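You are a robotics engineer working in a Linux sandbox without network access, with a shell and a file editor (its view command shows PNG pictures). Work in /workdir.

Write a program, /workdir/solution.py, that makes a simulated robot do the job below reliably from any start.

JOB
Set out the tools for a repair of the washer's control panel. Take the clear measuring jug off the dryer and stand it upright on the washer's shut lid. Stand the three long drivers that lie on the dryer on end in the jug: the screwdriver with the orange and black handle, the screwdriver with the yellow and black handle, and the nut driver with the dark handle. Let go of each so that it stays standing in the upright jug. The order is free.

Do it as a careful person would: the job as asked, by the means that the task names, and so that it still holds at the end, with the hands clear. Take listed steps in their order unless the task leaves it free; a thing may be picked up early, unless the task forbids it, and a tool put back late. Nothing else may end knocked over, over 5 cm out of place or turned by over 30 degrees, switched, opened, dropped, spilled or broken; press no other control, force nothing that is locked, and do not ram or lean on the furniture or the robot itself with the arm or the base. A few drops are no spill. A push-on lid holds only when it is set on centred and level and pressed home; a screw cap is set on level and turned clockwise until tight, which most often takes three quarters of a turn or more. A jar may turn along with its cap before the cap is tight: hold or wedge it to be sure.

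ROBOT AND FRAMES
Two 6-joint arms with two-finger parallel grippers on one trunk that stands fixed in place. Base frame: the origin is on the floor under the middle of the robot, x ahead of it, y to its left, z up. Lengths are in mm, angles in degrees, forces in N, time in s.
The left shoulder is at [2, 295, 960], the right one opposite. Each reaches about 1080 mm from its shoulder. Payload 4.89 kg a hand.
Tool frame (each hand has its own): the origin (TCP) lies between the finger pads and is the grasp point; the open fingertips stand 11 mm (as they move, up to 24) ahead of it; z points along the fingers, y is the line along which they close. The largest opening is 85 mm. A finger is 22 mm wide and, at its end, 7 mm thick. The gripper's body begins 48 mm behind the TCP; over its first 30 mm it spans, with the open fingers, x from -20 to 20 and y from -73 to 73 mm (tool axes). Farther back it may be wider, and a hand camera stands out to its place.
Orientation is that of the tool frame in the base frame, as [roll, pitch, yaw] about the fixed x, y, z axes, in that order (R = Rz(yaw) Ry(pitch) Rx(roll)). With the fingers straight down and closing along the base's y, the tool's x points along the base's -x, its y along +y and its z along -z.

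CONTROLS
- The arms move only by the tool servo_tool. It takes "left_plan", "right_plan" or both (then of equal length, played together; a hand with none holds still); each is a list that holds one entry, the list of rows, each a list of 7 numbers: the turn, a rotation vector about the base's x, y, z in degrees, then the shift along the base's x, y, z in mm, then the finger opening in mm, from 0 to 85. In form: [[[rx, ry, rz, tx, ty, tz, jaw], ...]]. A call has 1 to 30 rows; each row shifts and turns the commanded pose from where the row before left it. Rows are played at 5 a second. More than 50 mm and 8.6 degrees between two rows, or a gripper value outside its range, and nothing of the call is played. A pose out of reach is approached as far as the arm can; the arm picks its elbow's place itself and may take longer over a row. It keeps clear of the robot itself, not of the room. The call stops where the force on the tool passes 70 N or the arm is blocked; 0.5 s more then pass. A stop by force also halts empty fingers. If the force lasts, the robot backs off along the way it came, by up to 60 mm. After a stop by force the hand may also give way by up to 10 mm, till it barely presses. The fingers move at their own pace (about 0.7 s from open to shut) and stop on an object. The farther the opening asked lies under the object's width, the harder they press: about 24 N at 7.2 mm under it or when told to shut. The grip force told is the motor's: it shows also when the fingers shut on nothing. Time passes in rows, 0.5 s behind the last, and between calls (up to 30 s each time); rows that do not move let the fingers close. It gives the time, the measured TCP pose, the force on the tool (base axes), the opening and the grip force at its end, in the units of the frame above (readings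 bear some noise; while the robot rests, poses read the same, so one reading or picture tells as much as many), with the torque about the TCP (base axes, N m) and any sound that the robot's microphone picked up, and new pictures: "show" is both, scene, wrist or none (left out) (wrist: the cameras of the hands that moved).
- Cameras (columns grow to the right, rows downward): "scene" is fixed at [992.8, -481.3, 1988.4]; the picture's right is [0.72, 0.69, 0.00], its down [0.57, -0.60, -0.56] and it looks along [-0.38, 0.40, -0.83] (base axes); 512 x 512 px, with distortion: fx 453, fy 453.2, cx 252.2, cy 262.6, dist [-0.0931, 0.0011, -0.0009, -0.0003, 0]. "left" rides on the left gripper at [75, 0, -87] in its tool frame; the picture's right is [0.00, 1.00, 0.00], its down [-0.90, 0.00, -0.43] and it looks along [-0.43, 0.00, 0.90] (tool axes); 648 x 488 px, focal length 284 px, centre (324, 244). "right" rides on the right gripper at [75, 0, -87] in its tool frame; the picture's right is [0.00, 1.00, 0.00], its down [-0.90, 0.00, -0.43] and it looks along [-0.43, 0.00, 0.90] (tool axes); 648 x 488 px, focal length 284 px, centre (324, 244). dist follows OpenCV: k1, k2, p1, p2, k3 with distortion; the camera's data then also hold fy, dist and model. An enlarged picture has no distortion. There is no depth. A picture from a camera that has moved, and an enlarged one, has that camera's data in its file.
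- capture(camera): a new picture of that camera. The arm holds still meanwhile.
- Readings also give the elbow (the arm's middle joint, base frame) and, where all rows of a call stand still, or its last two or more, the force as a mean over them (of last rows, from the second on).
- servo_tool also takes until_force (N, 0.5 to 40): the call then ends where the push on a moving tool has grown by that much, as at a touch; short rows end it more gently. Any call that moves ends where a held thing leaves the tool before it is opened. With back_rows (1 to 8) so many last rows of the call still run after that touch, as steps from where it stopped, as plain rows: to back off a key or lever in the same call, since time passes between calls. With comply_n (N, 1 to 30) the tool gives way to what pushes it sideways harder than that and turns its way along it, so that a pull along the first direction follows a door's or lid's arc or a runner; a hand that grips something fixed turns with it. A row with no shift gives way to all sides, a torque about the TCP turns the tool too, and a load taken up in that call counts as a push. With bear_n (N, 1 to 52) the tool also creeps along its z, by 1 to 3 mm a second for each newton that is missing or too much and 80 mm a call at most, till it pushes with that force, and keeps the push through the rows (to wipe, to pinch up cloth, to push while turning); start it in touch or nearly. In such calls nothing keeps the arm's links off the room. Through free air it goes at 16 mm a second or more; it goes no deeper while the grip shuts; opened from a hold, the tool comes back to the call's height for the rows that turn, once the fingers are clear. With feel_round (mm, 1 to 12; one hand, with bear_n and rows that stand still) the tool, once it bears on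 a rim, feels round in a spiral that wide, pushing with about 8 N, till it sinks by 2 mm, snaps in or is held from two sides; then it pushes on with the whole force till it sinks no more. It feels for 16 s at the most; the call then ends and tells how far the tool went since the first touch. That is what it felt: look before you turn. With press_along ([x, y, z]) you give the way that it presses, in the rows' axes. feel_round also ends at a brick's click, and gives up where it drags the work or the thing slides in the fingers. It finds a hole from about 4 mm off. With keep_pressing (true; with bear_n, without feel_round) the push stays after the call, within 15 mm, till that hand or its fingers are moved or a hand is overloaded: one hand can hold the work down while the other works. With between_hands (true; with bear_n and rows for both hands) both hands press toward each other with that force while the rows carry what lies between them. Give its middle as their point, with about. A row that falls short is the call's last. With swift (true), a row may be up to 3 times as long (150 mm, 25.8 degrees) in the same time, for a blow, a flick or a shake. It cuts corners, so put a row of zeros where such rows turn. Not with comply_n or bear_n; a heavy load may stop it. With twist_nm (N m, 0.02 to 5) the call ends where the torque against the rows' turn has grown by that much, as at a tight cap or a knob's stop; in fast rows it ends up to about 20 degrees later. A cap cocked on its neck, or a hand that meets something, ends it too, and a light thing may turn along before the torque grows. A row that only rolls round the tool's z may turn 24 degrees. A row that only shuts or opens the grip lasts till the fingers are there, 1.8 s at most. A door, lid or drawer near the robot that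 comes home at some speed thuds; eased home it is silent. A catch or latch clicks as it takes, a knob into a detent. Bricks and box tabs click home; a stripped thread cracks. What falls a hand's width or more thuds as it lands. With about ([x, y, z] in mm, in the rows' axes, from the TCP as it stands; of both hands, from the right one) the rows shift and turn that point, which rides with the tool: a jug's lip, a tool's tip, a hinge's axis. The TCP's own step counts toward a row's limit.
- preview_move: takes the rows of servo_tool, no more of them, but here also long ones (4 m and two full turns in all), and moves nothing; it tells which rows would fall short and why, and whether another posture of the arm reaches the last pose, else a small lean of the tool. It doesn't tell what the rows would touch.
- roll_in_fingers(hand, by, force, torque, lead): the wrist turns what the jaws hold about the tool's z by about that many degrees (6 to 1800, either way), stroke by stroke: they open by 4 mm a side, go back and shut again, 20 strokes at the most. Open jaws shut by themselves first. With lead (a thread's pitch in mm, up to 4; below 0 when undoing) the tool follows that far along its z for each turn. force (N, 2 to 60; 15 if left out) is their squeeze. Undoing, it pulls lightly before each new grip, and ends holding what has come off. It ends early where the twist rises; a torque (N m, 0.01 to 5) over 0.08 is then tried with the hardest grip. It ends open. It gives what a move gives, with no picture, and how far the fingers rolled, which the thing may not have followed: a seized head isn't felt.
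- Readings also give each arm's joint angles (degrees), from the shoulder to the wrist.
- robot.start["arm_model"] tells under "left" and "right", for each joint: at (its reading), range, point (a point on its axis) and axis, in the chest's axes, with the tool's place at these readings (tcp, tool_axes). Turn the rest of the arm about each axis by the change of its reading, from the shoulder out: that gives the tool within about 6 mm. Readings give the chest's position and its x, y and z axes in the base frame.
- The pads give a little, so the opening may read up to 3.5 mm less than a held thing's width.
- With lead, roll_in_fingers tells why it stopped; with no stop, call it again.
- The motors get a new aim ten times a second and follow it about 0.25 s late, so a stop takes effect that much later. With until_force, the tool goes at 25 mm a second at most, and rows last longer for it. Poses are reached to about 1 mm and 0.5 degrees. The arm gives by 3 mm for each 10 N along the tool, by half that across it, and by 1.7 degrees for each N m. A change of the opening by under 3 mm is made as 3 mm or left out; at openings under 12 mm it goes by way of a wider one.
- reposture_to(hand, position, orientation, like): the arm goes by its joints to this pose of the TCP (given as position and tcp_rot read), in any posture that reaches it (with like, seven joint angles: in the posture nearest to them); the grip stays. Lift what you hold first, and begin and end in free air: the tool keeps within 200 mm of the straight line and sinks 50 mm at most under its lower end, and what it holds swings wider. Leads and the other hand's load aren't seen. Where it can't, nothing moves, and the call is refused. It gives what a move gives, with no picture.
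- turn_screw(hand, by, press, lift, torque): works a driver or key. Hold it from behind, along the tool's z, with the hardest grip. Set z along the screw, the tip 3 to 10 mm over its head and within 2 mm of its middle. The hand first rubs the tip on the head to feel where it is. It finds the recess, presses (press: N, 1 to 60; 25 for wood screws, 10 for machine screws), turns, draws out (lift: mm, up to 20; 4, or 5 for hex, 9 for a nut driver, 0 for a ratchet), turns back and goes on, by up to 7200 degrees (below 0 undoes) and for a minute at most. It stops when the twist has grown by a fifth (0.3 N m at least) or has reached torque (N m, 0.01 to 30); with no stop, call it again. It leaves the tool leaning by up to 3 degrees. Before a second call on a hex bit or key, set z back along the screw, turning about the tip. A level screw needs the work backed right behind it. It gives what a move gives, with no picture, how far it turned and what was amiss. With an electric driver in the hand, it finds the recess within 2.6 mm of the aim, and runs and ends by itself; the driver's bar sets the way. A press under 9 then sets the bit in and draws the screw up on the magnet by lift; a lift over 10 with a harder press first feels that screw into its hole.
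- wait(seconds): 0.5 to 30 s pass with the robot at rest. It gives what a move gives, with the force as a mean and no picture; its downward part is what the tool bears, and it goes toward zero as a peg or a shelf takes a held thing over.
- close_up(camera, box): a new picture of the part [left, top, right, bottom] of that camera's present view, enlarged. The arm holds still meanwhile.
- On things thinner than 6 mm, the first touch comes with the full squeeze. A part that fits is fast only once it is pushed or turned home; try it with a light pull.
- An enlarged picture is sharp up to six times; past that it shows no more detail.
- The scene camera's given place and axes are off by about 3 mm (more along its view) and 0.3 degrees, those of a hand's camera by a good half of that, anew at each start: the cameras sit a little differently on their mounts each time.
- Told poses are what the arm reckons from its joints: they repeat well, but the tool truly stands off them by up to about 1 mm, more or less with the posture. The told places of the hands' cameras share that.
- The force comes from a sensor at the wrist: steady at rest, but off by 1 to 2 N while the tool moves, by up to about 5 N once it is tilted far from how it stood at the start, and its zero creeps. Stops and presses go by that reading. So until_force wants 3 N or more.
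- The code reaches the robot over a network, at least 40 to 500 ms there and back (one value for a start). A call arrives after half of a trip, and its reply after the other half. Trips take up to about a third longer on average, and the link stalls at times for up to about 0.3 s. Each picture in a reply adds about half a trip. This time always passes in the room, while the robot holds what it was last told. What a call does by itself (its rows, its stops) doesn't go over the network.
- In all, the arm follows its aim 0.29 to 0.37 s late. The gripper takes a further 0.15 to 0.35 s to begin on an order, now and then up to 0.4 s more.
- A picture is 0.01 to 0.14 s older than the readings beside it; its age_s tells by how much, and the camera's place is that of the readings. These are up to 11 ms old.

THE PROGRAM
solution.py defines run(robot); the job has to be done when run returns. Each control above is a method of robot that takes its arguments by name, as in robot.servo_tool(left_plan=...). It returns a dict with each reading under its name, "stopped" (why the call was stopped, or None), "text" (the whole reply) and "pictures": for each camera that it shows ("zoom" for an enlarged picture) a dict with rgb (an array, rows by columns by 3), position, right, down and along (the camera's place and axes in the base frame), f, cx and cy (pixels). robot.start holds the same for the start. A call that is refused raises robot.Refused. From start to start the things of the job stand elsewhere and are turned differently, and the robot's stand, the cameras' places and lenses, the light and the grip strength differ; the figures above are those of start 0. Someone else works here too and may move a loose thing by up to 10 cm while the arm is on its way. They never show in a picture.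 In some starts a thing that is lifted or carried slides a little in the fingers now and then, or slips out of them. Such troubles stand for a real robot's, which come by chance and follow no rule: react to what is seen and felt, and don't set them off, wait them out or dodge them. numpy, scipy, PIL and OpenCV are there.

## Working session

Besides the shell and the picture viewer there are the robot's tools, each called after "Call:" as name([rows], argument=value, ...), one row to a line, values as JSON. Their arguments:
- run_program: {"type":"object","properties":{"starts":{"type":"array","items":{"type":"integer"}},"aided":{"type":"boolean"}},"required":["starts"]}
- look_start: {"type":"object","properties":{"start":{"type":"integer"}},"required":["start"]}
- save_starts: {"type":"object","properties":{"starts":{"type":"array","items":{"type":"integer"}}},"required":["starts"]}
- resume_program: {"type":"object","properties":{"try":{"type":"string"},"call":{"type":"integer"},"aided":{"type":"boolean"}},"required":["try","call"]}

Start 0 reads:
t: 0.0
left_position: [366.9, 128.8, 1308.1]
left_tcp_rot: [180.0, 0.1, 180.0]
left_force: [0.0, 0.0, 0.0]
left_torque: [0.0, 0.0, 0.0]
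left_grip_width: 85.2
left_grasp_force: 0.0
left_joint angles: [25.0, -7.2, 0.0, 71.7, 64.6, 90.0, 25.0]
left_elbow: [9.2, 435.9, 1382.1]
right_position: [338.5, -190.4, 1307.6]
right_tcp_rot: [-180.0, 0.0, -180.0]
right_force: [0.0, 0.0, 0.0]
right_torque: [0.0, 0.0, 0.0]
right_grip_width: 85.2
right_grasp_force: 0.0
right_joint angles: [17.7, -15.4, 0.0, 78.1, 62.6, 90.0, 17.7]
right_elbow: [-50.0, -447.9, 1370.0]
chest position: [0.1, -0.0, 960.1]
chest axes: [[1.0, -0.0002, 0.0], [0.0002, 1.0, 0.0], [0.0, 0.0, 1.0]]
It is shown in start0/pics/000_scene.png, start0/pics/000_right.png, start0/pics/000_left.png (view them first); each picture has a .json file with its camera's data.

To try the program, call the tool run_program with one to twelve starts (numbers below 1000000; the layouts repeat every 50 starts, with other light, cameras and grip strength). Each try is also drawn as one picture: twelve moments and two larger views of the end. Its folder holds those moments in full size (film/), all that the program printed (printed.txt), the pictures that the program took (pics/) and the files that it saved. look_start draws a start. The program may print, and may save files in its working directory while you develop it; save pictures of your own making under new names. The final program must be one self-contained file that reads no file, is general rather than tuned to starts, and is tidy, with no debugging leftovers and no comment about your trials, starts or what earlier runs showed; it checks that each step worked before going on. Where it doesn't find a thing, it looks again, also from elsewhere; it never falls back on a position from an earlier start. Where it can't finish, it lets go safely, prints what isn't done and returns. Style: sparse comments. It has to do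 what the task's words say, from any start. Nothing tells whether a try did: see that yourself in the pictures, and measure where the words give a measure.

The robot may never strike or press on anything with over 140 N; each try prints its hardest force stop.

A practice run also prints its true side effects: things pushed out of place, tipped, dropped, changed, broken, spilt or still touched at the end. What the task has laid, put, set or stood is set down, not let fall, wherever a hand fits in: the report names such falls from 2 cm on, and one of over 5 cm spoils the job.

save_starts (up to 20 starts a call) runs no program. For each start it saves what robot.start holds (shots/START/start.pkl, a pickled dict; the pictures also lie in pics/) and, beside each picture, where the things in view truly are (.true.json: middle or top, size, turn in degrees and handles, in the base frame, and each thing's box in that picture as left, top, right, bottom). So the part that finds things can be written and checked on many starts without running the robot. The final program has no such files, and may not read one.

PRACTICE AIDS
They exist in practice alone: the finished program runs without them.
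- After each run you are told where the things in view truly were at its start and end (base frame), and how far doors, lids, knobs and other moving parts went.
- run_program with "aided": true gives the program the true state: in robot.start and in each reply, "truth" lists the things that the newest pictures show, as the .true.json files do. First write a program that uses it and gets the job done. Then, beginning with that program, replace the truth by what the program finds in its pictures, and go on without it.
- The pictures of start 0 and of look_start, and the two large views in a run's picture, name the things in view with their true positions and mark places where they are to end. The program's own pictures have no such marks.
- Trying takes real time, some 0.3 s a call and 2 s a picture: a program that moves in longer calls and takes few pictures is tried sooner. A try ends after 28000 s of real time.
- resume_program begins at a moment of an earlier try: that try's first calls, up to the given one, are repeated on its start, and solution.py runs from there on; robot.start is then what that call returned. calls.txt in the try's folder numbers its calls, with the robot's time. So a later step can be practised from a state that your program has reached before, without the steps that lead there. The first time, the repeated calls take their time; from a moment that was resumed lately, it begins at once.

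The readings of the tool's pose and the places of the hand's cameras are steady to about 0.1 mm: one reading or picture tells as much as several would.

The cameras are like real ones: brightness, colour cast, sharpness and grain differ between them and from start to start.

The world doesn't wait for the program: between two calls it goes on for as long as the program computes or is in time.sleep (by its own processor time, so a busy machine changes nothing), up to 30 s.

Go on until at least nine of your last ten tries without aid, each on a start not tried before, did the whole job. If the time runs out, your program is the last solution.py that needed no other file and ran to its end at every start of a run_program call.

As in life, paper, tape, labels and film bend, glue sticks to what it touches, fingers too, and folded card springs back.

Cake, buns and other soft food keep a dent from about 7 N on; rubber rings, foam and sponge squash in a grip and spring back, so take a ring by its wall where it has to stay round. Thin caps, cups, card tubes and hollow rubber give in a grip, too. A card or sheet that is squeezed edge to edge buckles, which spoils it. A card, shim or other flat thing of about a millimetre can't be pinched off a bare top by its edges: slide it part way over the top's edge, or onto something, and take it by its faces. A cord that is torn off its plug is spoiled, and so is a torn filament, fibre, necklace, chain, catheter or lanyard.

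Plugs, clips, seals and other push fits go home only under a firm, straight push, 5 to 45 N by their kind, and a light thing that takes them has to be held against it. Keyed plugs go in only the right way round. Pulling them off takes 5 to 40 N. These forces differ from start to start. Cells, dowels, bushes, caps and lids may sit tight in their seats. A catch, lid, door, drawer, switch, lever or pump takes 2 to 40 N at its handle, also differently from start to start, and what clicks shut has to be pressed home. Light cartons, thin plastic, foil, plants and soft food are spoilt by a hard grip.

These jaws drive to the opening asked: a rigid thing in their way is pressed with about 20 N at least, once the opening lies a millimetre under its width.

```bash
cd /workdir; ls -laR . | head -50; cat start0/pics/*.json; nproc; free -g; python3 -c "import cv2, numpy, scipy; print(cv2.__version__, numpy.__version__, scipy.__version__)"; python3 --version; pip list 2>/dev/null
```

```text
.:
total 16
drwxr-xr-x  4 agent agent 4096 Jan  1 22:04 .
drwxr-xr-x 22 root  root  4096 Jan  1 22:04 ..
drwxr-xr-x  2 agent agent 4096 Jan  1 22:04 pics
drwxr-xr-x  3 agent agent 4096 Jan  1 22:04 start0

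./pics:
total 8
drwxr-xr-x 2 agent agent 4096 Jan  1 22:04 .
drwxr-xr-x 4 agent agent 4096 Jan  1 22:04 ..

./start0:
total 12
drwxr-xr-x 3 agent agent 4096 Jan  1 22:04 .
drwxr-xr-x 4 agent agent 4096 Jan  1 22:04 ..
drwxr-xr-x 2 agent agent 4096 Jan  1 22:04 pics

./start0/pics:
total 1228
drwxr-xr-x 2 agent agent   4096 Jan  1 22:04 .
drwxr-xr-x 3 agent agent   4096 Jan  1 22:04 ..
-rw-r--r-- 1 agent agent    195 Jan  1  1970 000_left.json
-rw-r--r-- 1 agent agent 403965 Jan  1  1970 000_left.png
-rw-r--r-- 1 agent agent    193 Jan  1  1970 000_right.json
-rw-r--r-- 1 agent agent 436989 Jan  1  1970 000_right.png
-rw-r--r-- 1 agent agent    276 Jan  1  1970 000_scene.json
-rw-r--r-- 1 agent agent 390693 Jan  1  1970 000_scene.png
{"position": [292.5, 128.9, 1394.8], "right": [0.0013, 1.0, -0.0006], "down": [0.9016, -0.0009, 0.4326], "along": [0.4326, -0.0011, -0.9016], "f": 284.2, "cx": 324.0, "cy": 244.0, "age_s": 0.039}{"position": [263.0, -189.7, 1395.4], "right": [0.0009, 1.0, -0.0007], "down": [0.9024, -0.0004, 0.431], "along": [0.431, -0.001, -0.9024], "f": 284.2, "cx": 324.0, "cy": 244.0, "age_s": 0.025}{"position": [992.8, -481.3, 1988.4], "right": [0.7232, 0.6906, 0.0], "down": [0.5744, -0.6016, -0.5551], "along": [-0.3834, 0.4015, -0.8318], "f": 453.0, "cx": 252.2, "cy": 262.6, "fy": 453.2, "dist": [-0.0931, 0.0011, -0.0009, -0.0003, 0], "model": "radial", "age_s": 0.066}2
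               total        used        free      shared  buff/cache   available
Mem:               3           0           3           0           0           3
Swap:              0           0           0
4.12.0 2.3.5 1.16.1
Python 3.13.15
```

View /workdir/start0/pics/000_scene.png

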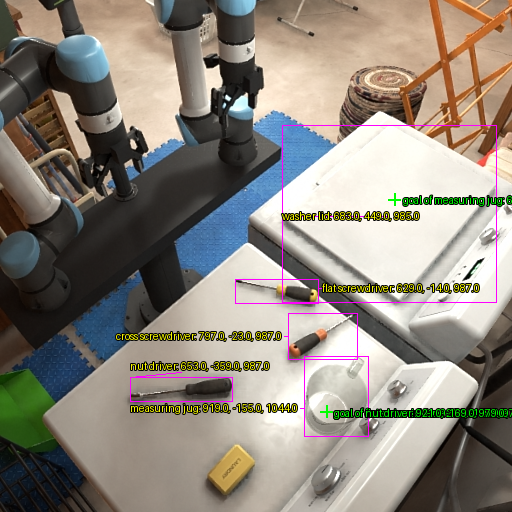

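View /workdir/start0/pics/000_right.png

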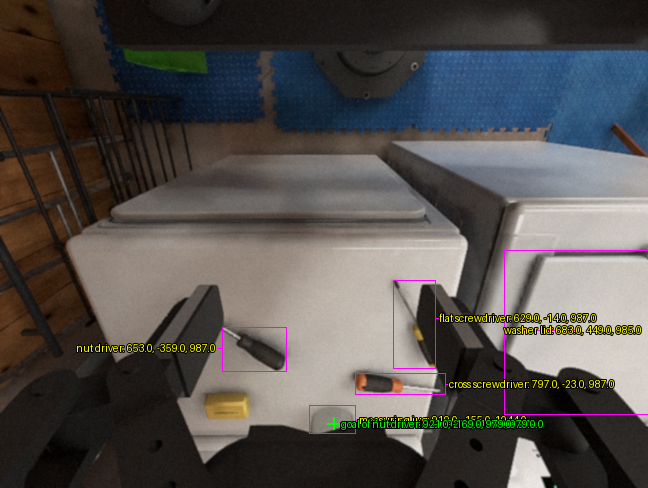

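View /workdir/start0/pics/000_left.png

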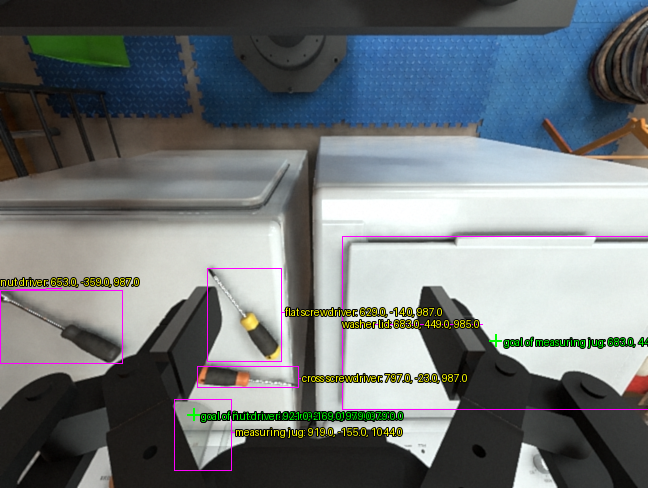

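Call:
save_starts(starts=[0,1,2,3,4,5,6,7,8,9,10,11,12,13,14,15,16,17,18,19])

```text
shots/0: start.pkl, pics/000_scene.true.json, pics/000_right.true.json, pics/000_left.true.json
shots/1: start.pkl, pics/000_scene.true.json, pics/000_right.true.json, pics/000_left.true.json
shots/2: start.pkl, pics/000_scene.true.json, pics/000_right.true.json, pics/000_left.true.json
shots/3: start.pkl, pics/000_scene.true.json, pics/000_right.true.json, pics/000_left.true.json
shots/4: start.pkl, pics/000_scene.true.json, pics/000_right.true.json, pics/000_left.true.json
shots/5: start.pkl, pics/000_scene.true.json, pics/000_right.true.json, pics/000_left.true.json
shots/6: start.pkl, pics/000_scene.true.json, pics/000_right.true.json, pics/000_left.true.json
shots/7: start.pkl, pics/000_scene.true.json, pics/000_right.true.json, pics/000_left.true.json
shots/8: start.pkl, pics/000_scene.true.json, pics/000_right.true.json, pics/000_left.true.json
shots/9: start.pkl, pics/000_scene.true.json, pics/000_right.true.json, pics/000_left.true.json
shots/10: start.pkl, pics/000_scene.true.json, pics/000_right.true.json, pics/000_left.true.json
shots/11: start.pkl, pics/000_scene.true.json, pics/000_right.true.json, pics/000_left.true.json
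shots/12: start.pkl, pics/000_scene.true.json, pics/000_right.true.json, pics/000_left.true.json
shots/13: start.pkl, pics/000_scene.true.json, pics/000_right.true.json, pics/000_left.true.json
shots/14: start.pkl, pics/000_scene.true.json, pics/000_right.true.json, pics/000_left.true.json
shots/15: start.pkl, pics/000_scene.true.json, pics/000_right.true.json, pics/000_left.true.json
shots/16: start.pkl, pics/000_scene.true.json, pics/000_right.true.json, pics/000_left.true.json
shots/17: start.pkl, pics/000_scene.true.json, pics/000_right.true.json, pics/000_left.true.json
shots/18: start.pkl, pics/000_scene.true.json, pics/000_right.true.json, pics/000_left.true.json
shots/19: start.pkl, pics/000_scene.true.json, pics/000_right.true.json, pics/000_left.true.json
```

```bash
cd /workdir; ls shots/0 shots/0/pics; cat shots/0/pics/000_scene.true.json; echo; python3 -c "
import pickle
d=pickle.load(open('shots/0/start.pkl','rb'))
for k,v in d.items():
    if k=='pictures':
        for c,p in v.items(): print(c,{a:(b if a!='rgb' else b.shape) for a,b in p.items()})
    else: print(k,':',v)
"
```

```text
shots/0:
pics
start.pkl

shots/0/pics:
000_left.json
000_left.png
000_left.true.json
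000_right.json
000_right.png
000_right.true.json
000_scene.json
000_scene.png
000_scene.true.json
{"time_s": 0.0, "things": [{"name": "measuring jug", "centre": [919.0, -155.0, 1044.0], "size": [173.0, 120.0, 145.0], "yaw": 96.0, "tilt": 0, "foot_top_z": [972.0, 1117.0], "handles": [[911.0, -75.0, 1052.0]], "box": [304, 356, 368, 436]}, {"name": "washer lid", "centre": [683.0, 449.0, 985.0], "handles": [[476.0, 450.0, 987.0]], "moves": "turns", "axis": [0.0, 1.0, 0.0], "pivot": [888.0, 450.0, 984.0], "now": -0.0, "shut_open": [0.0, 104.0], "box": [282, 125, 496, 302]}, {"name": "cross screwdriver", "centre": [797.0, -23.0, 987.0], "size": [204.0, 34.0, 31.0], "yaw": 77.0, "tilt": 0, "foot_top_z": [972.0, 1003.0], "handles": [[784.0, -78.0, 987.0]], "box": [288, 313, 357, 359]}, {"name": "flat screwdriver", "centre": [629.0, -14.0, 987.0], "size": [214.0, 34.0, 31.0], "yaw": -151.0, "tilt": 0, "foot_top_z": [972.0, 1003.0], "handles": [[682.0, 15.0, 987.0]], "box": [235, 279, 318, 303]}, {"name": "nut driver", "centre": [653.0, -359.0, 987.0], "size": [229.0, 34.0, 30.0], "yaw": -129.0, "tilt": 0, "foot_top_z": [972.0, 1002.0], "handles": [[696.0, -307.0, 987.0]], "box": [130, 377, 232, 401]}]}
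stopped : None
text : t: 0.0
left_position: [366.9, 128.8, 1308.1]
left_tcp_rot: [180.0, 0.1, 180.0]
left_force: [0.0, 0.0, 0.0]
left_torque: [0.0, 0.0, 0.0]
left_grip_width: 85.2
left_grasp_force: 0.0
left_joint angles: [25.0, -7.2, 0.0, 71.7, 64.6, 90.0, 25.0]
left_elbow: [9.2, 435.9, 1382.1]
right_position: [338.5, -190.4, 1307.6]
right_tcp_rot: [-180.0, 0.0, -180.0]
right_force: [0.0, 0.0, 0.0]
right_torque: [0.0, 0.0, 0.0]
right_grip_width: 85.2
right_grasp_force: 0.0
right_joint angles: [17.7, -15.4, 0.0, 78.1, 62.6, 90.0, 17.7]
right_elbow: [-50.0, -447.9, 1370.0]
chest position: [0.1, -0.0, 960.1]
chest axes: [[1.0, -0.0002, 0.0], [0.0002, 1.0, 0.0], [0.0, 0.0, 1.0]]
t : 0.0
left_position : [366.9, 128.8, 1308.1]
left_tcp_rot : [180.0, 0.1, 180.0]
left_force : [0.0, 0.0, 0.0]
left_torque : [0.0, 0.0, 0.0]
left_grip_width : 85.2
left_grasp_force : 0.0
left_joint angles : [25.0, -7.2, 0.0, 71.7, 64.6, 90.0, 25.0]
left_elbow : [9.2, 435.9, 1382.1]
right_position : [338.5, -190.4, 1307.6]
right_tcp_rot : [-180.0, 0.0, -180.0]
right_force : [0.0, 0.0, 0.0]
right_torque : [0.0, 0.0, 0.0]
right_grip_width : 85.2
right_grasp_force : 0.0
right_joint angles : [17.7, -15.4, 0.0, 78.1, 62.6, 90.0, 17.7]
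right_elbow : [-50.0, -447.9, 1370.0]
chest position : [0.1, -0.0, 960.1]
chest axes : [[1.0, -0.0002, 0.0], [0.0002, 1.0, 0.0], [0.0, 0.0, 1.0]]
scene {'position': array([ 992.8, -481.3, 1988.4]), 'right': array([0.7232, 0.6906, 0.    ]), 'down': array([ 0.5744, -0.6016, -0.5551]), 'along': array([-0.3834,  0.4015, -0.8318]), 'f': 453.0, 'cx': 252.2, 'cy': 262.6, 'fy': 453.2, 'dist': array([-0.0931,  0.0011, -0.0009, -0.0003,  0.    ]), 'model': 'radial', 'age_s': 0.066, 'rgb': (512, 512, 3)}
right {'position': array([ 263. , -189.7, 1395.4]), 'right': array([ 9.e-04,  1.e+00, -7.e-04]), 'down': array([ 9.024e-01, -4.000e-04,  4.310e-01]), 'along': array([ 0.431 , -0.001 , -0.9024]), 'f': 284.2, 'cx': 324.0, 'cy': 244.0, 'age_s': 0.025, 'rgb': (488, 648, 3)}
left {'position': array([ 292.5,  128.9, 1394.8]), 'right': array([ 1.3e-03,  1.0e+00, -6.0e-04]), 'down': array([ 9.016e-01, -9.000e-04,  4.326e-01]), 'along': array([ 0.4326, -0.0011, -0.9016]), 'f': 284.2, 'cx': 324.0, 'cy': 244.0, 'age_s': 0.039, 'rgb': (488, 648, 3)}
arm_model : {'left': {'at': [25.03, -7.17, 0.0, 71.73, 64.62, 90.0, 25.02], 'range': [[-170.0, 170.0], [-95.0, 112.0], [0.0, 0.0], [2.0, 164.0], [-66.0, 273.0], [-170.0, 170.0], [-175.0, 175.0]], 'point': [[60.0, 420.0, 0.0], [1.6, 295.0, 0.0], [1.6, 295.0, 0.0], [9.0, 436.1, 421.7], [329.7, 286.3, 590.0], [276.0, 171.2, 590.0], [366.7, 128.9, 490.2]], 'axis': [[0.0, 0.0, -1.0], [0.4231, 0.9061, 0.0], [0.0, 0.0, 0.0], [0.4231, 0.9061, 0.0], [-0.4231, -0.9061, 0.0], [0.9061, -0.4231, 0.0011], [-0.001, 0.0005, 1.0]], 'slides': [False, False, False, False, False, False, False], 'tcp': [366.9, 128.8, 348.1], 'tool_axes': [[-1.0, 0.0002, -0.001], [0.0002, 1.0, -0.0005], [0.001, -0.0005, -1.0]]}, 'right': {'at': [17.73, -15.41, 0.0, 78.07, 62.62, 90.02,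 17.71], 'range': [[-170.0, 170.0], [-95.0, 112.0], [0.0, 0.0], [2.0, 164.0], [-66.0, 273.0], [-170.0, 170.0], [-175.0, 175.0]], 'point': [[60.0, -420.0, 0.0], [18.0, -288.6, 0.0], [18.0, -288.6, 0.0], [-49.7, -447.7, 409.7], [282.0, -341.7, 589.7], [243.3, -220.7, 589.7], [338.5, -190.3, 489.7]], 'axis': [[0.0, 0.0, 1.0], [-0.3045, 0.9525, 0.0], [0.0, 0.0, 0.0], [-0.3045, 0.9525, 0.0], [0.3045, -0.9525, 0.0], [-0.9525, -0.3045, 0.0008], [-0.0007, -0.0005, -1.0]], 'slides': [False, False, False, False, False, False, False], 'tcp': [338.4, -190.4, 347.6], 'tool_axes': [[-1.0, -0.0002, 0.0007], [-0.0002, 1.0, -0.0005], [-0.0007, -0.0005, -1.0]]}}
```

Call:
save_starts(starts=[20,21,22,23,24,25,26,27,28,29])

```text
shots/20: start.pkl, pics/000_scene.true.json, pics/000_right.true.json, pics/000_left.true.json
shots/21: start.pkl, pics/000_scene.true.json, pics/000_right.true.json, pics/000_left.true.json
shots/22: start.pkl, pics/000_scene.true.json, pics/000_right.true.json, pics/000_left.true.json
shots/23: start.pkl, pics/000_scene.true.json, pics/000_right.true.json, pics/000_left.true.json
shots/24: start.pkl, pics/000_scene.true.json, pics/000_right.true.json, pics/000_left.true.json
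shots/25: start.pkl, pics/000_scene.true.json, pics/000_right.true.json, pics/000_left.true.json
shots/26: start.pkl, pics/000_scene.true.json, pics/000_right.true.json, pics/000_left.true.json
shots/27: start.pkl, pics/000_scene.true.json, pics/000_right.true.json, pics/000_left.true.json
shots/28: start.pkl, pics/000_scene.true.json, pics/000_right.true.json, pics/000_left.true.json
shots/29: start.pkl, pics/000_scene.true.json, pics/000_right.true.json, pics/000_left.true.json
```

```bash
cd /workdir; python3 -c "
import json,pickle
for s in range(30):
    try: t=json.load(open(f'shots/{s}/pics/000_scene.true.json'))
    except: continue
    d=pickle.load(open(f'shots/{s}/start.pkl','rb'))
    print(s, 'cam',d['pictures']['scene']['position'],d['pictures']['scene']['along'],d['pictures']['scene']['f'], d['chest position'], d['left_position'], d['right_position'])
    for th in t['things']:
        print('   ',th['name'],th['centre'],th.get('size'),th.get('yaw'),th.get('foot_top_z'),th.get('handles'),th.get('pivot',''),th.get('axis',''))
"
python3 -c "
from PIL import Image
for k in range(2):
    im=Image.new('RGB',(512*4,512*3))
    for i in range(12):
        im.paste(Image.open(f'/workdir/shots/{k*12+i}/pics/000_scene.png'),(512*(i%4),512*(i//4)))
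    im.save(f'/tmp/m{k}.png')
"
```

```text
0 cam [ 992.8 -481.3 1988.4] [-0.3834  0.4015 -0.8318] 453.0 [0.1, -0.0, 960.1] [366.9, 128.8, 1308.1] [338.5, -190.4, 1307.6]
    measuring jug [919.0, -155.0, 1044.0] [173.0, 120.0, 145.0] 96.0 [972.0, 1117.0] [[911.0, -75.0, 1052.0]]  
    washer lid [683.0, 449.0, 985.0] None None None [[476.0, 450.0, 987.0]] [888.0, 450.0, 984.0] [0.0, 1.0, 0.0]
    cross screwdriver [797.0, -23.0, 987.0] [204.0, 34.0, 31.0] 77.0 [972.0, 1003.0] [[784.0, -78.0, 987.0]]  
    flat screwdriver [629.0, -14.0, 987.0] [214.0, 34.0, 31.0] -151.0 [972.0, 1003.0] [[682.0, 15.0, 987.0]]  
    nut driver [653.0, -359.0, 987.0] [229.0, 34.0, 30.0] -129.0 [972.0, 1002.0] [[696.0, -307.0, 987.0]]  
1 cam [ 370.9 -532.  2055.3] [ 0.2512  0.4727 -0.8447] 435.5 [-0.1, 0.0, 960.1] [355.8, 154.7, 1308.0] [338.5, -189.4, 1351.3]
    measuring jug [878.0, -120.0, 1044.0] [173.0, 120.0, 145.0] 97.0 [972.0, 1117.0] [[868.0, -40.0, 1052.0]]  
    washer lid [733.0, 499.0, 985.0] None None None [[526.0, 500.0, 987.0]] [938.0, 500.0, 984.0] [0.0, 1.0, 0.0]
    cross screwdriver [761.0, 21.0, 987.0] [204.0, 34.0, 31.0] -3.0 [972.0, 1003.0] [[705.0, 23.0, 987.0]]  
    flat screwdriver [650.0, -178.0, 987.0] [214.0, 34.0, 31.0] 69.0 [972.0, 1003.0] [[628.0, -234.0, 987.0]]  
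    nut driver [651.0, -431.0, 987.0] [229.0, 34.0, 30.0] 121.0 [972.0, 1002.0] [[686.0, -490.0, 987.0]]  
2 cam [ 865.   497.6 1923.9] [-0.3048 -0.4764 -0.8247] 445.4 [-0.0, -0.1, 960.1] [366.7, 127.2, 1308.3] [345.4, -176.4, 1307.7]
    measuring jug [799.0, -197.0, 1044.0] [173.0, 120.0, 145.0] -105.0 [972.0, 1117.0] [[779.0, -275.0, 1052.0]]  
    washer lid [683.0, 349.0, 985.0] None None None [[476.0, 350.0, 987.0]] [888.0, 350.0, 984.0] [0.0, 1.0, 0.0]
    cross screwdriver [690.0, -114.0, 987.0] [204.0, 34.0, 31.0] -90.0 [972.0, 1003.0] [[690.0, -58.0, 987.0]]  
    flat screwdriver [526.0, -119.0, 987.0] [214.0, 34.0, 31.0] -57.0 [972.0, 1003.0] [[493.0, -69.0, 987.0]]  
    nut driver [576.0, -360.0, 987.0] [229.0, 34.0, 30.0] -151.0 [972.0, 1002.0] [[635.0, -327.0, 987.0]]  
3 cam [1023.9 -436.2 1966.4] [-0.3681  0.3704 -0.8529] 447.0 [-0.0, -0.0, 959.7] [376.7, 93.4, 1332.3] [333.7, -197.6, 1307.7]
    measuring jug [804.0, -160.0, 1044.0] [173.0, 120.0, 145.0] 36.0 [972.0, 1117.0] [[868.0, -113.0, 1052.0]]  
    washer lid [733.0, 349.0, 985.0] None None None [[526.0, 350.0, 987.0]] [938.0, 350.0, 984.0] [0.0, 1.0, 0.0]
    cross screwdriver [790.0, -334.0, 987.0] [204.0, 34.0, 31.0] -172.0 [972.0, 1003.0] [[846.0, -326.0, 987.0]]  
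    flat screwdriver [660.0, -150.0, 987.0] [214.0, 34.0, 31.0] -90.0 [972.0, 1003.0] [[660.0, -90.0, 987.0]]  
    nut driver [561.0, -171.0, 987.0] [229.0, 34.0, 30.0] -97.0 [972.0, 1002.0] [[569.0, -104.0, 987.0]]  
4 cam [ 983.9 -544.3 1875.5] [-0.4271  0.4501 -0.7842] 451.1 [0.1, -0.0, 960.2] [376.0, 97.2, 1307.5] [341.5, -184.4, 1348.7]
    measuring jug [830.0, -256.0, 1044.0] [173.0, 120.0, 145.0] -91.0 [972.0, 1117.0] [[829.0, -336.0, 1052.0]]  
    washer lid [683.0, 349.0, 985.0] None None None [[476.0, 350.0, 987.0]] [888.0, 350.0, 984.0] [0.0, 1.0, 0.0]
    cross screwdriver [824.0, -79.0, 987.0] [204.0, 34.0, 31.0] 11.0 [972.0, 1003.0] [[769.0, -90.0, 987.0]]  
    flat screwdriver [593.0, -106.0, 987.0] [214.0, 34.0, 31.0] -27.0 [972.0, 1003.0] [[539.0, -79.0, 987.0]]  
    nut driver [561.0, -371.0, 987.0] [229.0, 34.0, 30.0] -24.0 [972.0, 1002.0] [[499.0, -344.0, 987.0]]  
5 cam [1065.4  386.  1956.9] [-0.4539 -0.4306 -0.78  ] 380.1 [-0.2, -0.1, 959.9] [383.3, 57.4, 1307.2] [353.6, -316.6, 1346.1]
    measuring jug [896.0, -336.0, 1044.0] [173.0, 120.0, 145.0] 69.0 [972.0, 1117.0] [[925.0, -261.0, 1052.0]]  
    washer lid [683.0, 299.0, 985.0] None None None [[476.0, 300.0, 987.0]] [888.0, 300.0, 984.0] [0.0, 1.0, 0.0]
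    cross screwdriver [760.0, -230.0, 987.0] [204.0, 34.0, 31.0] -90.0 [972.0, 1003.0] [[760.0, -174.0, 987.0]]  
    flat screwdriver [668.0, -282.0, 987.0] [214.0, 34.0, 31.0] 81.0 [972.0, 1003.0] [[658.0, -342.0, 987.0]]  
    nut driver [552.0, -495.0, 987.0] [229.0, 34.0, 30.0] 77.0 [972.0, 1002.0] [[536.0, -561.0, 987.0]]  
6 cam [ 720.8 -979.5 1968.9] [-0.1491  0.5868 -0.7959] 397.9 [-0.0, -0.1, 960.0] [383.5, 61.2, 1308.1] [373.9, -292.1, 1308.1]
    measuring jug [811.0, -170.0, 1044.0] [173.0, 120.0, 145.0] -170.0 [972.0, 1117.0] [[731.0, -184.0, 1052.0]]  
    washer lid [733.0, 299.0, 985.0] None None None [[526.0, 300.0, 987.0]] [938.0, 300.0, 984.0] [0.0, 1.0, 0.0]
    cross screwdriver [827.0, -367.0, 987.0] [204.0, 34.0, 31.0] -142.0 [972.0, 1003.0] [[871.0, -332.0, 987.0]]  
    flat screwdriver [586.0, -454.0, 987.0] [214.0, 34.0, 31.0] -89.0 [972.0, 1003.0] [[585.0, -394.0, 987.0]]  
    nut driver [565.0, -694.0, 987.0] [229.0, 34.0, 30.0] 118.0 [972.0, 1002.0] [[597.0, -754.0, 987.0]]  
7 cam [1177.   92. 2002.] [-0.6001 -0.1141 -0.7918] 390.0 [0.1, -0.0, 960.2] [386.7, 28.1, 1306.9] [364.0, -304.4, 1364.6]
    measuring jug [831.0, -323.0, 1044.0] [173.0, 120.0, 145.0] 64.0 [972.0, 1117.0] [[866.0, -250.0, 1052.0]]  
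    washer lid [683.0, 399.0, 985.0] None None None [[476.0, 400.0, 987.0]] [888.0, 400.0, 984.0] [0.0, 1.0, 0.0]
    cross screwdriver [635.0, -288.0, 987.0] [204.0, 34.0, 31.0] -77.0 [972.0, 1003.0] [[622.0, -233.0, 987.0]]  
    flat screwdriver [534.0, -69.0, 987.0] [214.0, 34.0, 31.0] 19.0 [972.0, 1003.0] [[477.0, -88.0, 987.0]]  
    nut driver [541.0, -372.0, 987.0] [229.0, 34.0, 30.0] 98.0 [972.0, 1002.0] [[551.0, -439.0, 987.0]]  
8 cam [ 337.7  459.7 2035.5] [ 0.2036 -0.434  -0.8776] 427.2 [-0.0, 0.0, 960.0] [379.1, 82.9, 1307.5] [379.4, -284.3, 1350.8]
    measuring jug [886.0, -69.0, 1044.0] [173.0, 120.0, 145.0] -4.0 [972.0, 1117.0] [[966.0, -74.0, 1052.0]]  
    washer lid [683.0, 399.0, 985.0] None None None [[476.0, 400.0, 987.0]] [888.0, 400.0, 984.0] [0.0, 1.0, 0.0]
    cross screwdriver [847.0, -177.0, 987.0] [204.0, 34.0, 31.0] -178.0 [972.0, 1003.0] [[903.0, -175.0, 987.0]]  
    flat screwdriver [598.0, -245.0, 987.0] [214.0, 34.0, 31.0] 79.0 [972.0, 1003.0] [[586.0, -304.0, 987.0]]  
    nut driver [537.0, -530.0, 987.0] [229.0, 34.0, 30.0] 98.0 [972.0, 1002.0] [[547.0, -597.0, 987.0]]  
9 cam [1172.9  580.9 1683.9] [-0.5736 -0.5718 -0.5865] 396.9 [-0.0, 0.0, 960.0] [380.5, 75.5, 1308.1] [386.1, -274.9, 1308.2]
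    measuring jug [891.0, -115.0, 1044.0] [173.0, 120.0, 145.0] 143.0 [972.0, 1117.0] [[827.0, -67.0, 1052.0]]  
    washer lid [683.0, 349.0, 985.0] None None None [[476.0, 350.0, 987.0]] [888.0, 350.0, 984.0] [0.0, 1.0, 0.0]
    cross screwdriver [707.0, -355.0, 987.0] [204.0, 34.0, 31.0] 178.0 [972.0, 1003.0] [[763.0, -357.0, 987.0]]  
    flat screwdriver [704.0, -130.0, 987.0] [214.0, 34.0, 31.0] -113.0 [972.0, 1003.0] [[728.0, -75.0, 987.0]]  
    nut driver [500.0, -250.0, 987.0] [229.0, 34.0, 30.0] 99.0 [972.0, 1002.0] [[510.0, -317.0, 987.0]]  
10 cam [ 787.8  661.2 1802.8] [-0.1902 -0.6577 -0.7288] 447.5 [0.0, -0.0, 960.0] [382.2, 66.8, 1349.8] [339.1, -188.0, 1308.0]
    measuring jug [895.0, -154.0, 1044.0] [173.0, 120.0, 145.0] -91.0 [972.0, 1117.0] [[893.0, -234.0, 1052.0]]  
    washer lid [683.0, 349.0, 985.0] None None None [[476.0, 350.0, 987.0]] [888.0, 350.0, 984.0] [0.0, 1.0, 0.0]
    cross screwdriver [710.0, -165.0, 987.0] [204.0, 34.0, 31.0] 90.0 [972.0, 1003.0] [[710.0, -222.0, 987.0]]  
    flat screwdriver [526.0, -151.0, 987.0] [214.0, 34.0, 31.0] 129.0 [972.0, 1003.0] [[564.0, -198.0, 987.0]]  
    nut driver [570.0, -368.0, 987.0] [229.0, 34.0, 30.0] -143.0 [972.0, 1002.0] [[624.0, -327.0, 987.0]]  
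11 cam [ 991.1 -724.1 1837.4] [-0.3797  0.558  -0.7379] 431.6 [0.1, -0.1, 960.1] [387.2, 25.5, 1307.5] [384.9, -277.3, 1307.2]
    measuring jug [890.0, -365.0, 1044.0] [173.0, 120.0, 145.0] 95.0 [972.0, 1117.0] [[883.0, -285.0, 1052.0]]  
    washer lid [683.0, 349.0, 985.0] None None None [[476.0, 350.0, 987.0]] [888.0, 350.0, 984.0] [0.0, 1.0, 0.0]
    cross screwdriver [690.0, -244.0, 987.0] [204.0, 34.0, 31.0] -90.0 [972.0, 1003.0] [[690.0, -188.0, 987.0]]  
    flat screwdriver [621.0, -440.0, 987.0] [214.0, 34.0, 31.0] 92.0 [972.0, 1003.0] [[623.0, -500.0, 987.0]]  
    nut driver [501.0, -282.0, 987.0] [229.0, 34.0, 30.0] 68.0 [972.0, 1002.0] [[475.0, -345.0, 987.0]]  
12 cam [ 897.9 -884.  1865.7] [-0.2804  0.6193 -0.7334] 429.6 [0.1, -0.1, 960.0] [383.0, 64.3, 1333.7] [351.2, -318.3, 1348.9]
    measuring jug [902.0, -257.0, 1044.0] [173.0, 120.0, 145.0] 153.0 [972.0, 1117.0] [[831.0, -220.0, 1052.0]]  
    washer lid [683.0, 349.0, 985.0] None None None [[476.0, 350.0, 987.0]] [888.0, 350.0, 984.0] [0.0, 1.0, 0.0]
    cross screwdriver [540.0, -102.0, 987.0] [204.0, 34.0, 31.0] 16.0 [972.0, 1003.0] [[486.0, -118.0, 987.0]]  
    flat screwdriver [533.0, -310.0, 987.0] [214.0, 34.0, 31.0] 143.0 [972.0, 1003.0] [[581.0, -346.0, 987.0]]  
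    nut driver [601.0, -553.0, 987.0] [229.0, 34.0, 30.0] -117.0 [972.0, 1002.0] [[632.0, -492.0, 987.0]]  
13 cam [ 682.6 -690.  1947.3] [-0.0896  0.5863 -0.8052] 401.1 [-0.0, 0.0, 960.1] [372.3, 109.0, 1307.8] [335.3, -195.2, 1372.6]
    measuring jug [877.0, -219.0, 1044.0] [173.0, 120.0, 145.0] -82.0 [972.0, 1117.0] [[888.0, -298.0, 1052.0]]  
    washer lid [733.0, 499.0, 985.0] None None None [[526.0, 500.0, 987.0]] [938.0, 500.0, 984.0] [0.0, 1.0, 0.0]
    cross screwdriver [641.0, 47.0, 987.0] [204.0, 34.0, 31.0] -167.0 [972.0, 1003.0] [[696.0, 60.0, 987.0]]  
    flat screwdriver [652.0, -163.0, 987.0] [214.0, 34.0, 31.0] -85.0 [972.0, 1003.0] [[646.0, -103.0, 987.0]]  
    nut driver [585.0, -437.0, 987.0] [229.0, 34.0, 30.0] -30.0 [972.0, 1002.0] [[526.0, -403.0, 987.0]]  
14 cam [ 884.9  631.8 1990.8] [-0.2801 -0.4749 -0.8343] 414.0 [0.0, 0.2, 960.0] [366.9, 129.3, 1307.8] [361.5, -141.7, 1347.5]
    measuring jug [865.0, -183.0, 1044.0] [173.0, 120.0, 145.0] -25.0 [972.0, 1117.0] [[938.0, -217.0, 1052.0]]  
    washer lid [683.0, 549.0, 985.0] None None None [[476.0, 550.0, 987.0]] [888.0, 550.0, 984.0] [0.0, 1.0, 0.0]
    cross screwdriver [707.0, -89.0, 987.0] [204.0, 34.0, 31.0] 88.0 [972.0, 1003.0] [[705.0, -146.0, 987.0]]  
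    flat screwdriver [542.0, 67.0, 987.0] [214.0, 34.0, 31.0] -46.0 [972.0, 1003.0] [[500.0, 110.0, 987.0]]  
    nut driver [538.0, -371.0, 985.0] [229.0, 34.0, 30.0] 157.0 [965.0, 1006.0] [[601.0, -397.0, 988.0]]  
15 cam [  560.4 -1164.   1997.9] [ 0.0654  0.7488 -0.6595] 583.5 [-0.0, -0.1, 959.9] [369.1, 120.6, 1350.1] [342.4, -182.5, 1308.0]
    measuring jug [928.0, -118.0, 1044.0] [173.0, 120.0, 145.0] 60.0 [972.0, 1117.0] [[968.0, -49.0, 1052.0]]  
    washer lid [683.0, 349.0, 985.0] None None None [[476.0, 350.0, 987.0]] [888.0, 350.0, 984.0] [0.0, 1.0, 0.0]
    cross screwdriver [781.0, -180.0, 987.0] [204.0, 34.0, 31.0] -90.0 [972.0, 1003.0] [[781.0, -124.0, 987.0]]  
    flat screwdriver [701.0, -210.0, 987.0] [214.0, 34.0, 31.0] -90.0 [972.0, 1003.0] [[701.0, -150.0, 987.0]]  
    nut driver [572.0, -447.0, 987.0] [229.0, 34.0, 30.0] -89.0 [972.0, 1002.0] [[570.0, -379.0, 987.0]]  
16 cam [ 456.6 -809.2 1872.6] [ 0.1806  0.6425 -0.7447] 425.8 [-0.2, -0.0, 960.1] [386.0, 38.6, 1344.0] [377.3, -287.1, 1365.6]
    measuring jug [879.0, -241.0, 1044.0] [173.0, 120.0, 145.0] -83.0 [972.0, 1117.0] [[888.0, -320.0, 1052.0]]  
    washer lid [683.0, 399.0, 985.0] None None None [[476.0, 400.0, 987.0]] [888.0, 400.0, 984.0] [0.0, 1.0, 0.0]
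    cross screwdriver [690.0, -222.0, 987.0] [204.0, 34.0, 31.0] -90.0 [972.0, 1003.0] [[690.0, -166.0, 987.0]]  
    flat screwdriver [600.0, -134.0, 987.0] [214.0, 34.0, 31.0] 90.0 [972.0, 1003.0] [[600.0, -194.0, 987.0]]  
    nut driver [544.0, -528.0, 987.0] [229.0, 34.0, 30.0] 17.0 [972.0, 1002.0] [[479.0, -548.0, 987.0]]  
17 cam [1206.9 -445.  2089.6] [-0.4066  0.2846 -0.8681] 428.2 [0.1, -0.0, 960.2] [385.8, 41.1, 1308.0] [205.0, -594.8, 1353.7]
    measuring jug [937.0, -484.0, 1044.0] [173.0, 120.0, 145.0] 92.0 [972.0, 1117.0] [[934.0, -404.0, 1052.0]]  
    washer lid [733.0, 399.0, 985.0] None None None [[526.0, 400.0, 987.0]] [938.0, 400.0, 984.0] [0.0, 1.0, 0.0]
    cross screwdriver [826.0, -103.0, 987.0] [204.0, 34.0, 31.0] -48.0 [972.0, 1003.0] [[788.0, -61.0, 987.0]]  
    flat screwdriver [694.0, -359.0, 987.0] [214.0, 34.0, 31.0] 79.0 [972.0, 1003.0] [[683.0, -418.0, 987.0]]  
    nut driver [559.0, -426.0, 987.0] [229.0, 34.0, 30.0] -111.0 [972.0, 1002.0] [[584.0, -363.0, 987.0]]  
18 cam [ 818.5 -700.5 1888.1] [-0.1704  0.6285 -0.759 ] 466.5 [0.1, 0.0, 959.8] [367.0, 125.8, 1338.4] [333.4, -198.1, 1307.8]
    measuring jug [937.0, -271.0, 1044.0] [173.0, 120.0, 145.0] -117.0 [972.0, 1117.0] [[901.0, -343.0, 1052.0]]  
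    washer lid [733.0, 399.0, 985.0] None None None [[526.0, 400.0, 987.0]] [938.0, 400.0, 984.0] [0.0, 1.0, 0.0]
    cross screwdriver [757.0, -174.0, 987.0] [204.0, 34.0, 31.0] -93.0 [972.0, 1003.0] [[760.0, -118.0, 987.0]]  
    flat screwdriver [660.0, -95.0, 987.0] [214.0, 34.0, 31.0] -90.0 [972.0, 1003.0] [[660.0, -35.0, 987.0]]  
    nut driver [548.0, -113.0, 987.0] [229.0, 34.0, 30.0] 74.0 [972.0, 1002.0] [[530.0, -179.0, 987.0]]  
19 cam [ 682.1 -761.9 1695.3] [-0.1035  0.7761 -0.622 ] 391.4 [0.0, 0.1, 960.1] [346.0, 175.6, 1365.9] [350.2, -166.7, 1308.1]
    measuring jug [876.0, -174.0, 1044.0] [173.0, 120.0, 145.0] -57.0 [972.0, 1117.0] [[919.0, -242.0, 1052.0]]  
    washer lid [683.0, 549.0, 985.0] None None None [[476.0, 550.0, 987.0]] [888.0, 550.0, 984.0] [0.0, 1.0, 0.0]
    cross screwdriver [690.0, -65.0, 987.0] [204.0, 34.0, 31.0] -90.0 [972.0, 1003.0] [[690.0, -9.0, 987.0]]  
    flat screwdriver [513.0, 47.0, 987.0] [214.0, 34.0, 31.0] -101.0 [972.0, 1003.0] [[524.0, 106.0, 987.0]]  
    nut driver [538.0, -313.0, 987.0] [229.0, 34.0, 30.0] 152.0 [970.0, 1003.0] [[598.0, -345.0, 987.0]]  
20 cam [ 593.   657.7 1849.3] [ 7.000e-04 -7.145e-01 -6.996e-01] 443.8 [-0.0, -0.1, 959.9] [386.9, 27.1, 1308.5] [380.2, -283.6, 1308.0]
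    measuring jug [844.0, -393.0, 1044.0] [173.0, 120.0, 145.0] -86.0 [972.0, 1117.0] [[850.0, -473.0, 1052.0]]  
    washer lid [683.0, 299.0, 985.0] None None None [[476.0, 300.0, 987.0]] [888.0, 300.0, 984.0] [0.0, 1.0, 0.0]
    cross screwdriver [779.0, -117.0, 987.0] [204.0, 34.0, 31.0] -3.0 [972.0, 1003.0] [[723.0, -114.0, 987.0]]  
    flat screwdriver [517.0, -249.0, 987.0] [214.0, 34.0, 31.0] -119.0 [972.0, 1003.0] [[546.0, -196.0, 987.0]]  
    nut driver [635.0, -653.0, 987.0] [229.0, 34.0, 30.0] -109.0 [972.0, 1002.0] [[657.0, -589.0, 987.0]]  
21 cam [ 934.6  443.3 1979.7] [-0.343  -0.4744 -0.8107] 410.6 [-0.0, 0.0, 959.9] [385.3, 43.9, 1308.3] [400.4, -391.9, 1307.9]
    measuring jug [836.0, -395.0, 1044.0] [173.0, 120.0, 145.0] -13.0 [972.0, 1117.0] [[914.0, -414.0, 1052.0]]  
    washer lid [683.0, 299.0, 985.0] None None None [[476.0, 300.0, 987.0]] [888.0, 300.0, 984.0] [0.0, 1.0, 0.0]
    cross screwdriver [862.0, -191.0, 987.0] [204.0, 34.0, 31.0] 33.0 [972.0, 1003.0] [[815.0, -222.0, 987.0]]  
    flat screwdriver [571.0, -324.0, 987.0] [214.0, 34.0, 31.0] 117.0 [972.0, 1003.0] [[598.0, -378.0, 987.0]]  
    nut driver [555.0, -570.0, 987.0] [229.0, 34.0, 30.0] -7.0 [972.0, 1002.0] [[487.0, -562.0, 987.0]]  
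22 cam [ 814.4 -781.  1786.1] [-0.1997  0.6816 -0.7039] 455.2 [0.1, 0.0, 960.2] [385.3, 45.4, 1308.4] [383.3, -279.9, 1307.4]
    measuring jug [869.0, -122.0, 1044.0] [173.0, 120.0, 145.0] 69.0 [972.0, 1117.0] [[898.0, -47.0, 1052.0]]  
    washer lid [683.0, 349.0, 985.0] None None None [[476.0, 350.0, 987.0]] [888.0, 350.0, 984.0] [0.0, 1.0, 0.0]
    cross screwdriver [864.0, -307.0, 987.0] [204.0, 34.0, 31.0] 16.0 [972.0, 1003.0] [[810.0, -323.0, 987.0]]  
    flat screwdriver [668.0, -431.0, 987.0] [214.0, 34.0, 31.0] -2.0 [972.0, 1003.0] [[608.0, -429.0, 987.0]]  
    nut driver [538.0, -192.0, 987.0] [229.0, 34.0, 30.0] 28.0 [972.0, 1002.0] [[478.0, -224.0, 987.0]]  
23 cam [1172.8  293.3 1965.9] [-0.5563 -0.3041 -0.7733] 389.5 [0.0, 0.0, 960.0] [374.1, 102.0, 1335.3] [371.0, -295.5, 1307.5]
    measuring jug [896.0, -261.0, 1044.0] [173.0, 120.0, 145.0] -178.0 [972.0, 1117.0] [[816.0, -264.0, 1052.0]]  
    washer lid [683.0, 349.0, 985.0] None None None [[476.0, 350.0, 987.0]] [888.0, 350.0, 984.0] [0.0, 1.0, 0.0]
    cross screwdriver [718.0, -118.0, 987.0] [204.0, 34.0, 31.0] -79.0 [972.0, 1003.0] [[707.0, -63.0, 987.0]]  
    flat screwdriver [599.0, -267.0, 987.0] [214.0, 34.0, 31.0] -174.0 [972.0, 1003.0] [[659.0, -260.0, 987.0]]  
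    nut driver [563.0, -459.0, 987.0] [229.0, 34.0, 30.0] -85.0 [972.0, 1002.0] [[557.0, -391.0, 987.0]]  
24 cam [  313.3 -1014.4  1762.8] [ 0.3746  0.6714 -0.6394] 464.2 [-0.1, 0.1, 960.1] [384.7, 49.9, 1308.3] [363.8, -304.4, 1364.3]
    measuring jug [870.0, -422.0, 1044.0] [173.0, 120.0, 145.0] 84.0 [972.0, 1117.0] [[879.0, -342.0, 1052.0]]  
    washer lid [683.0, 349.0, 985.0] None None None [[476.0, 350.0, 987.0]] [888.0, 350.0, 984.0] [0.0, 1.0, 0.0]
    cross screwdriver [867.0, -178.0, 987.0] [204.0, 34.0, 31.0] -151.0 [972.0, 1003.0] [[916.0, -150.0, 987.0]]  
    flat screwdriver [659.0, -407.0, 987.0] [214.0, 34.0, 31.0] 157.0 [972.0, 1003.0] [[715.0, -430.0, 987.0]]  
    nut driver [571.0, -638.0, 987.0] [229.0, 34.0, 30.0] -53.0 [972.0, 1002.0] [[530.0, -584.0, 987.0]]  
25 cam [1115.1  878.  2072.2] [-0.3603 -0.6177 -0.699 ] 598.4 [0.0, -0.0, 959.9] [379.2, 80.6, 1335.2] [345.4, -175.3, 1308.1]
    measuring jug [867.0, -150.0, 1044.0] [173.0, 120.0, 145.0] -65.0 [972.0, 1117.0] [[902.0, -223.0, 1052.0]]  
    washer lid [683.0, 349.0, 985.0] None None None [[476.0, 350.0, 987.0]] [888.0, 350.0, 984.0] [0.0, 1.0, 0.0]
    cross screwdriver [807.0, -340.0, 987.0] [204.0, 34.0, 31.0] -19.0 [972.0, 1003.0] [[754.0, -322.0, 987.0]]  
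    flat screwdriver [712.0, -148.0, 987.0] [214.0, 34.0, 31.0] -106.0 [972.0, 1003.0] [[729.0, -90.0, 987.0]]  
    nut driver [552.0, -191.0, 987.0] [229.0, 34.0, 30.0] 93.0 [972.0, 1002.0] [[555.0, -259.0, 987.0]]  
26 cam [ 875.8  629.  1894.4] [-0.2206 -0.6294 -0.7451] 475.2 [0.1, -0.0, 960.1] [387.6, 12.6, 1308.0] [369.4, -297.0, 1307.8]
    measuring jug [939.0, -207.0, 1044.0] [173.0, 120.0, 145.0] 82.0 [972.0, 1117.0] [[950.0, -127.0, 1052.0]]  
    washer lid [733.0, 299.0, 985.0] None None None [[526.0, 300.0, 987.0]] [938.0, 300.0, 984.0] [0.0, 1.0, 0.0]
    cross screwdriver [646.0, -190.0, 987.0] [204.0, 34.0, 31.0] -178.0 [972.0, 1003.0] [[702.0, -188.0, 987.0]]  
    flat screwdriver [796.0, -580.0, 987.0] [214.0, 34.0, 31.0] 2.0 [972.0, 1003.0] [[736.0, -582.0, 987.0]]  
    nut driver [599.0, -477.0, 987.0] [229.0, 34.0, 30.0] 106.0 [972.0, 1002.0] [[618.0, -542.0, 987.0]]  
27 cam [1191.7 -532.2 1778.8] [-0.5461  0.45   -0.7066] 459.8 [-0.0, -0.1, 960.1] [381.4, 74.9, 1360.0] [366.3, -301.7, 1308.6]
    measuring jug [870.0, -258.0, 1044.0] [173.0, 120.0, 145.0] 136.0 [972.0, 1117.0] [[812.0, -203.0, 1052.0]]  
    washer lid [733.0, 349.0, 985.0] None None None [[526.0, 350.0, 987.0]] [938.0, 350.0, 984.0] [0.0, 1.0, 0.0]
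    cross screwdriver [696.0, -180.0, 987.0] [204.0, 34.0, 31.0] -90.0 [972.0, 1003.0] [[696.0, -124.0, 987.0]]  
    flat screwdriver [598.0, -271.0, 987.0] [214.0, 34.0, 31.0] 84.0 [972.0, 1003.0] [[592.0, -331.0, 987.0]]  
    nut driver [536.0, -310.0, 987.0] [229.0, 34.0, 30.0] -90.0 [972.0, 1002.0] [[536.0, -242.0, 987.0]]  
28 cam [ 397.4 -689.4 2024.4] [ 0.2073  0.5014 -0.84  ] 427.8 [0.0, 0.0, 960.1] [379.6, 79.1, 1351.4] [361.7, -306.4, 1336.3]
    measuring jug [861.0, -205.0, 1044.0] [173.0, 120.0, 145.0] 93.0 [972.0, 1117.0] [[857.0, -124.0, 1052.0]]  
    washer lid [683.0, 349.0, 985.0] None None None [[476.0, 350.0, 987.0]] [888.0, 350.0, 984.0] [0.0, 1.0, 0.0]
    cross screwdriver [569.0, -123.0, 987.0] [204.0, 34.0, 31.0] -42.0 [972.0, 1003.0] [[527.0, -85.0, 987.0]]  
    flat screwdriver [595.0, -341.0, 987.0] [214.0, 34.0, 31.0] 118.0 [972.0, 1003.0] [[623.0, -394.0, 987.0]]  
    nut driver [570.0, -571.0, 987.0] [229.0, 34.0, 30.0] -25.0 [972.0, 1002.0] [[508.0, -543.0, 987.0]]  
29 cam [ 877.7  672.5 1873.5] [-0.3192 -0.5579 -0.7661] 455.6 [0.0, 0.0, 960.0] [380.7, 74.2, 1307.3] [328.6, -206.5, 1308.4]
    measuring jug [770.0, -191.0, 1044.0] [173.0, 120.0, 145.0] -61.0 [972.0, 1117.0] [[809.0, -261.0, 1052.0]]  
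    washer lid [683.0, 449.0, 985.0] None None None [[476.0, 450.0, 987.0]] [888.0, 450.0, 984.0] [0.0, 1.0, 0.0]
    cross screwdriver [778.0, -29.0, 987.0] [204.0, 34.0, 31.0] 177.0 [972.0, 1003.0] [[834.0, -32.0, 987.0]]  
    flat screwdriver [607.0, -421.0, 987.0] [214.0, 34.0, 31.0] -80.0 [972.0, 1003.0] [[597.0, -362.0, 987.0]]  
    nut driver [515.0, -251.0, 987.0] [229.0, 34.0, 30.0] -87.0 [972.0, 1002.0] [[511.0, -183.0, 987.0]]  
```

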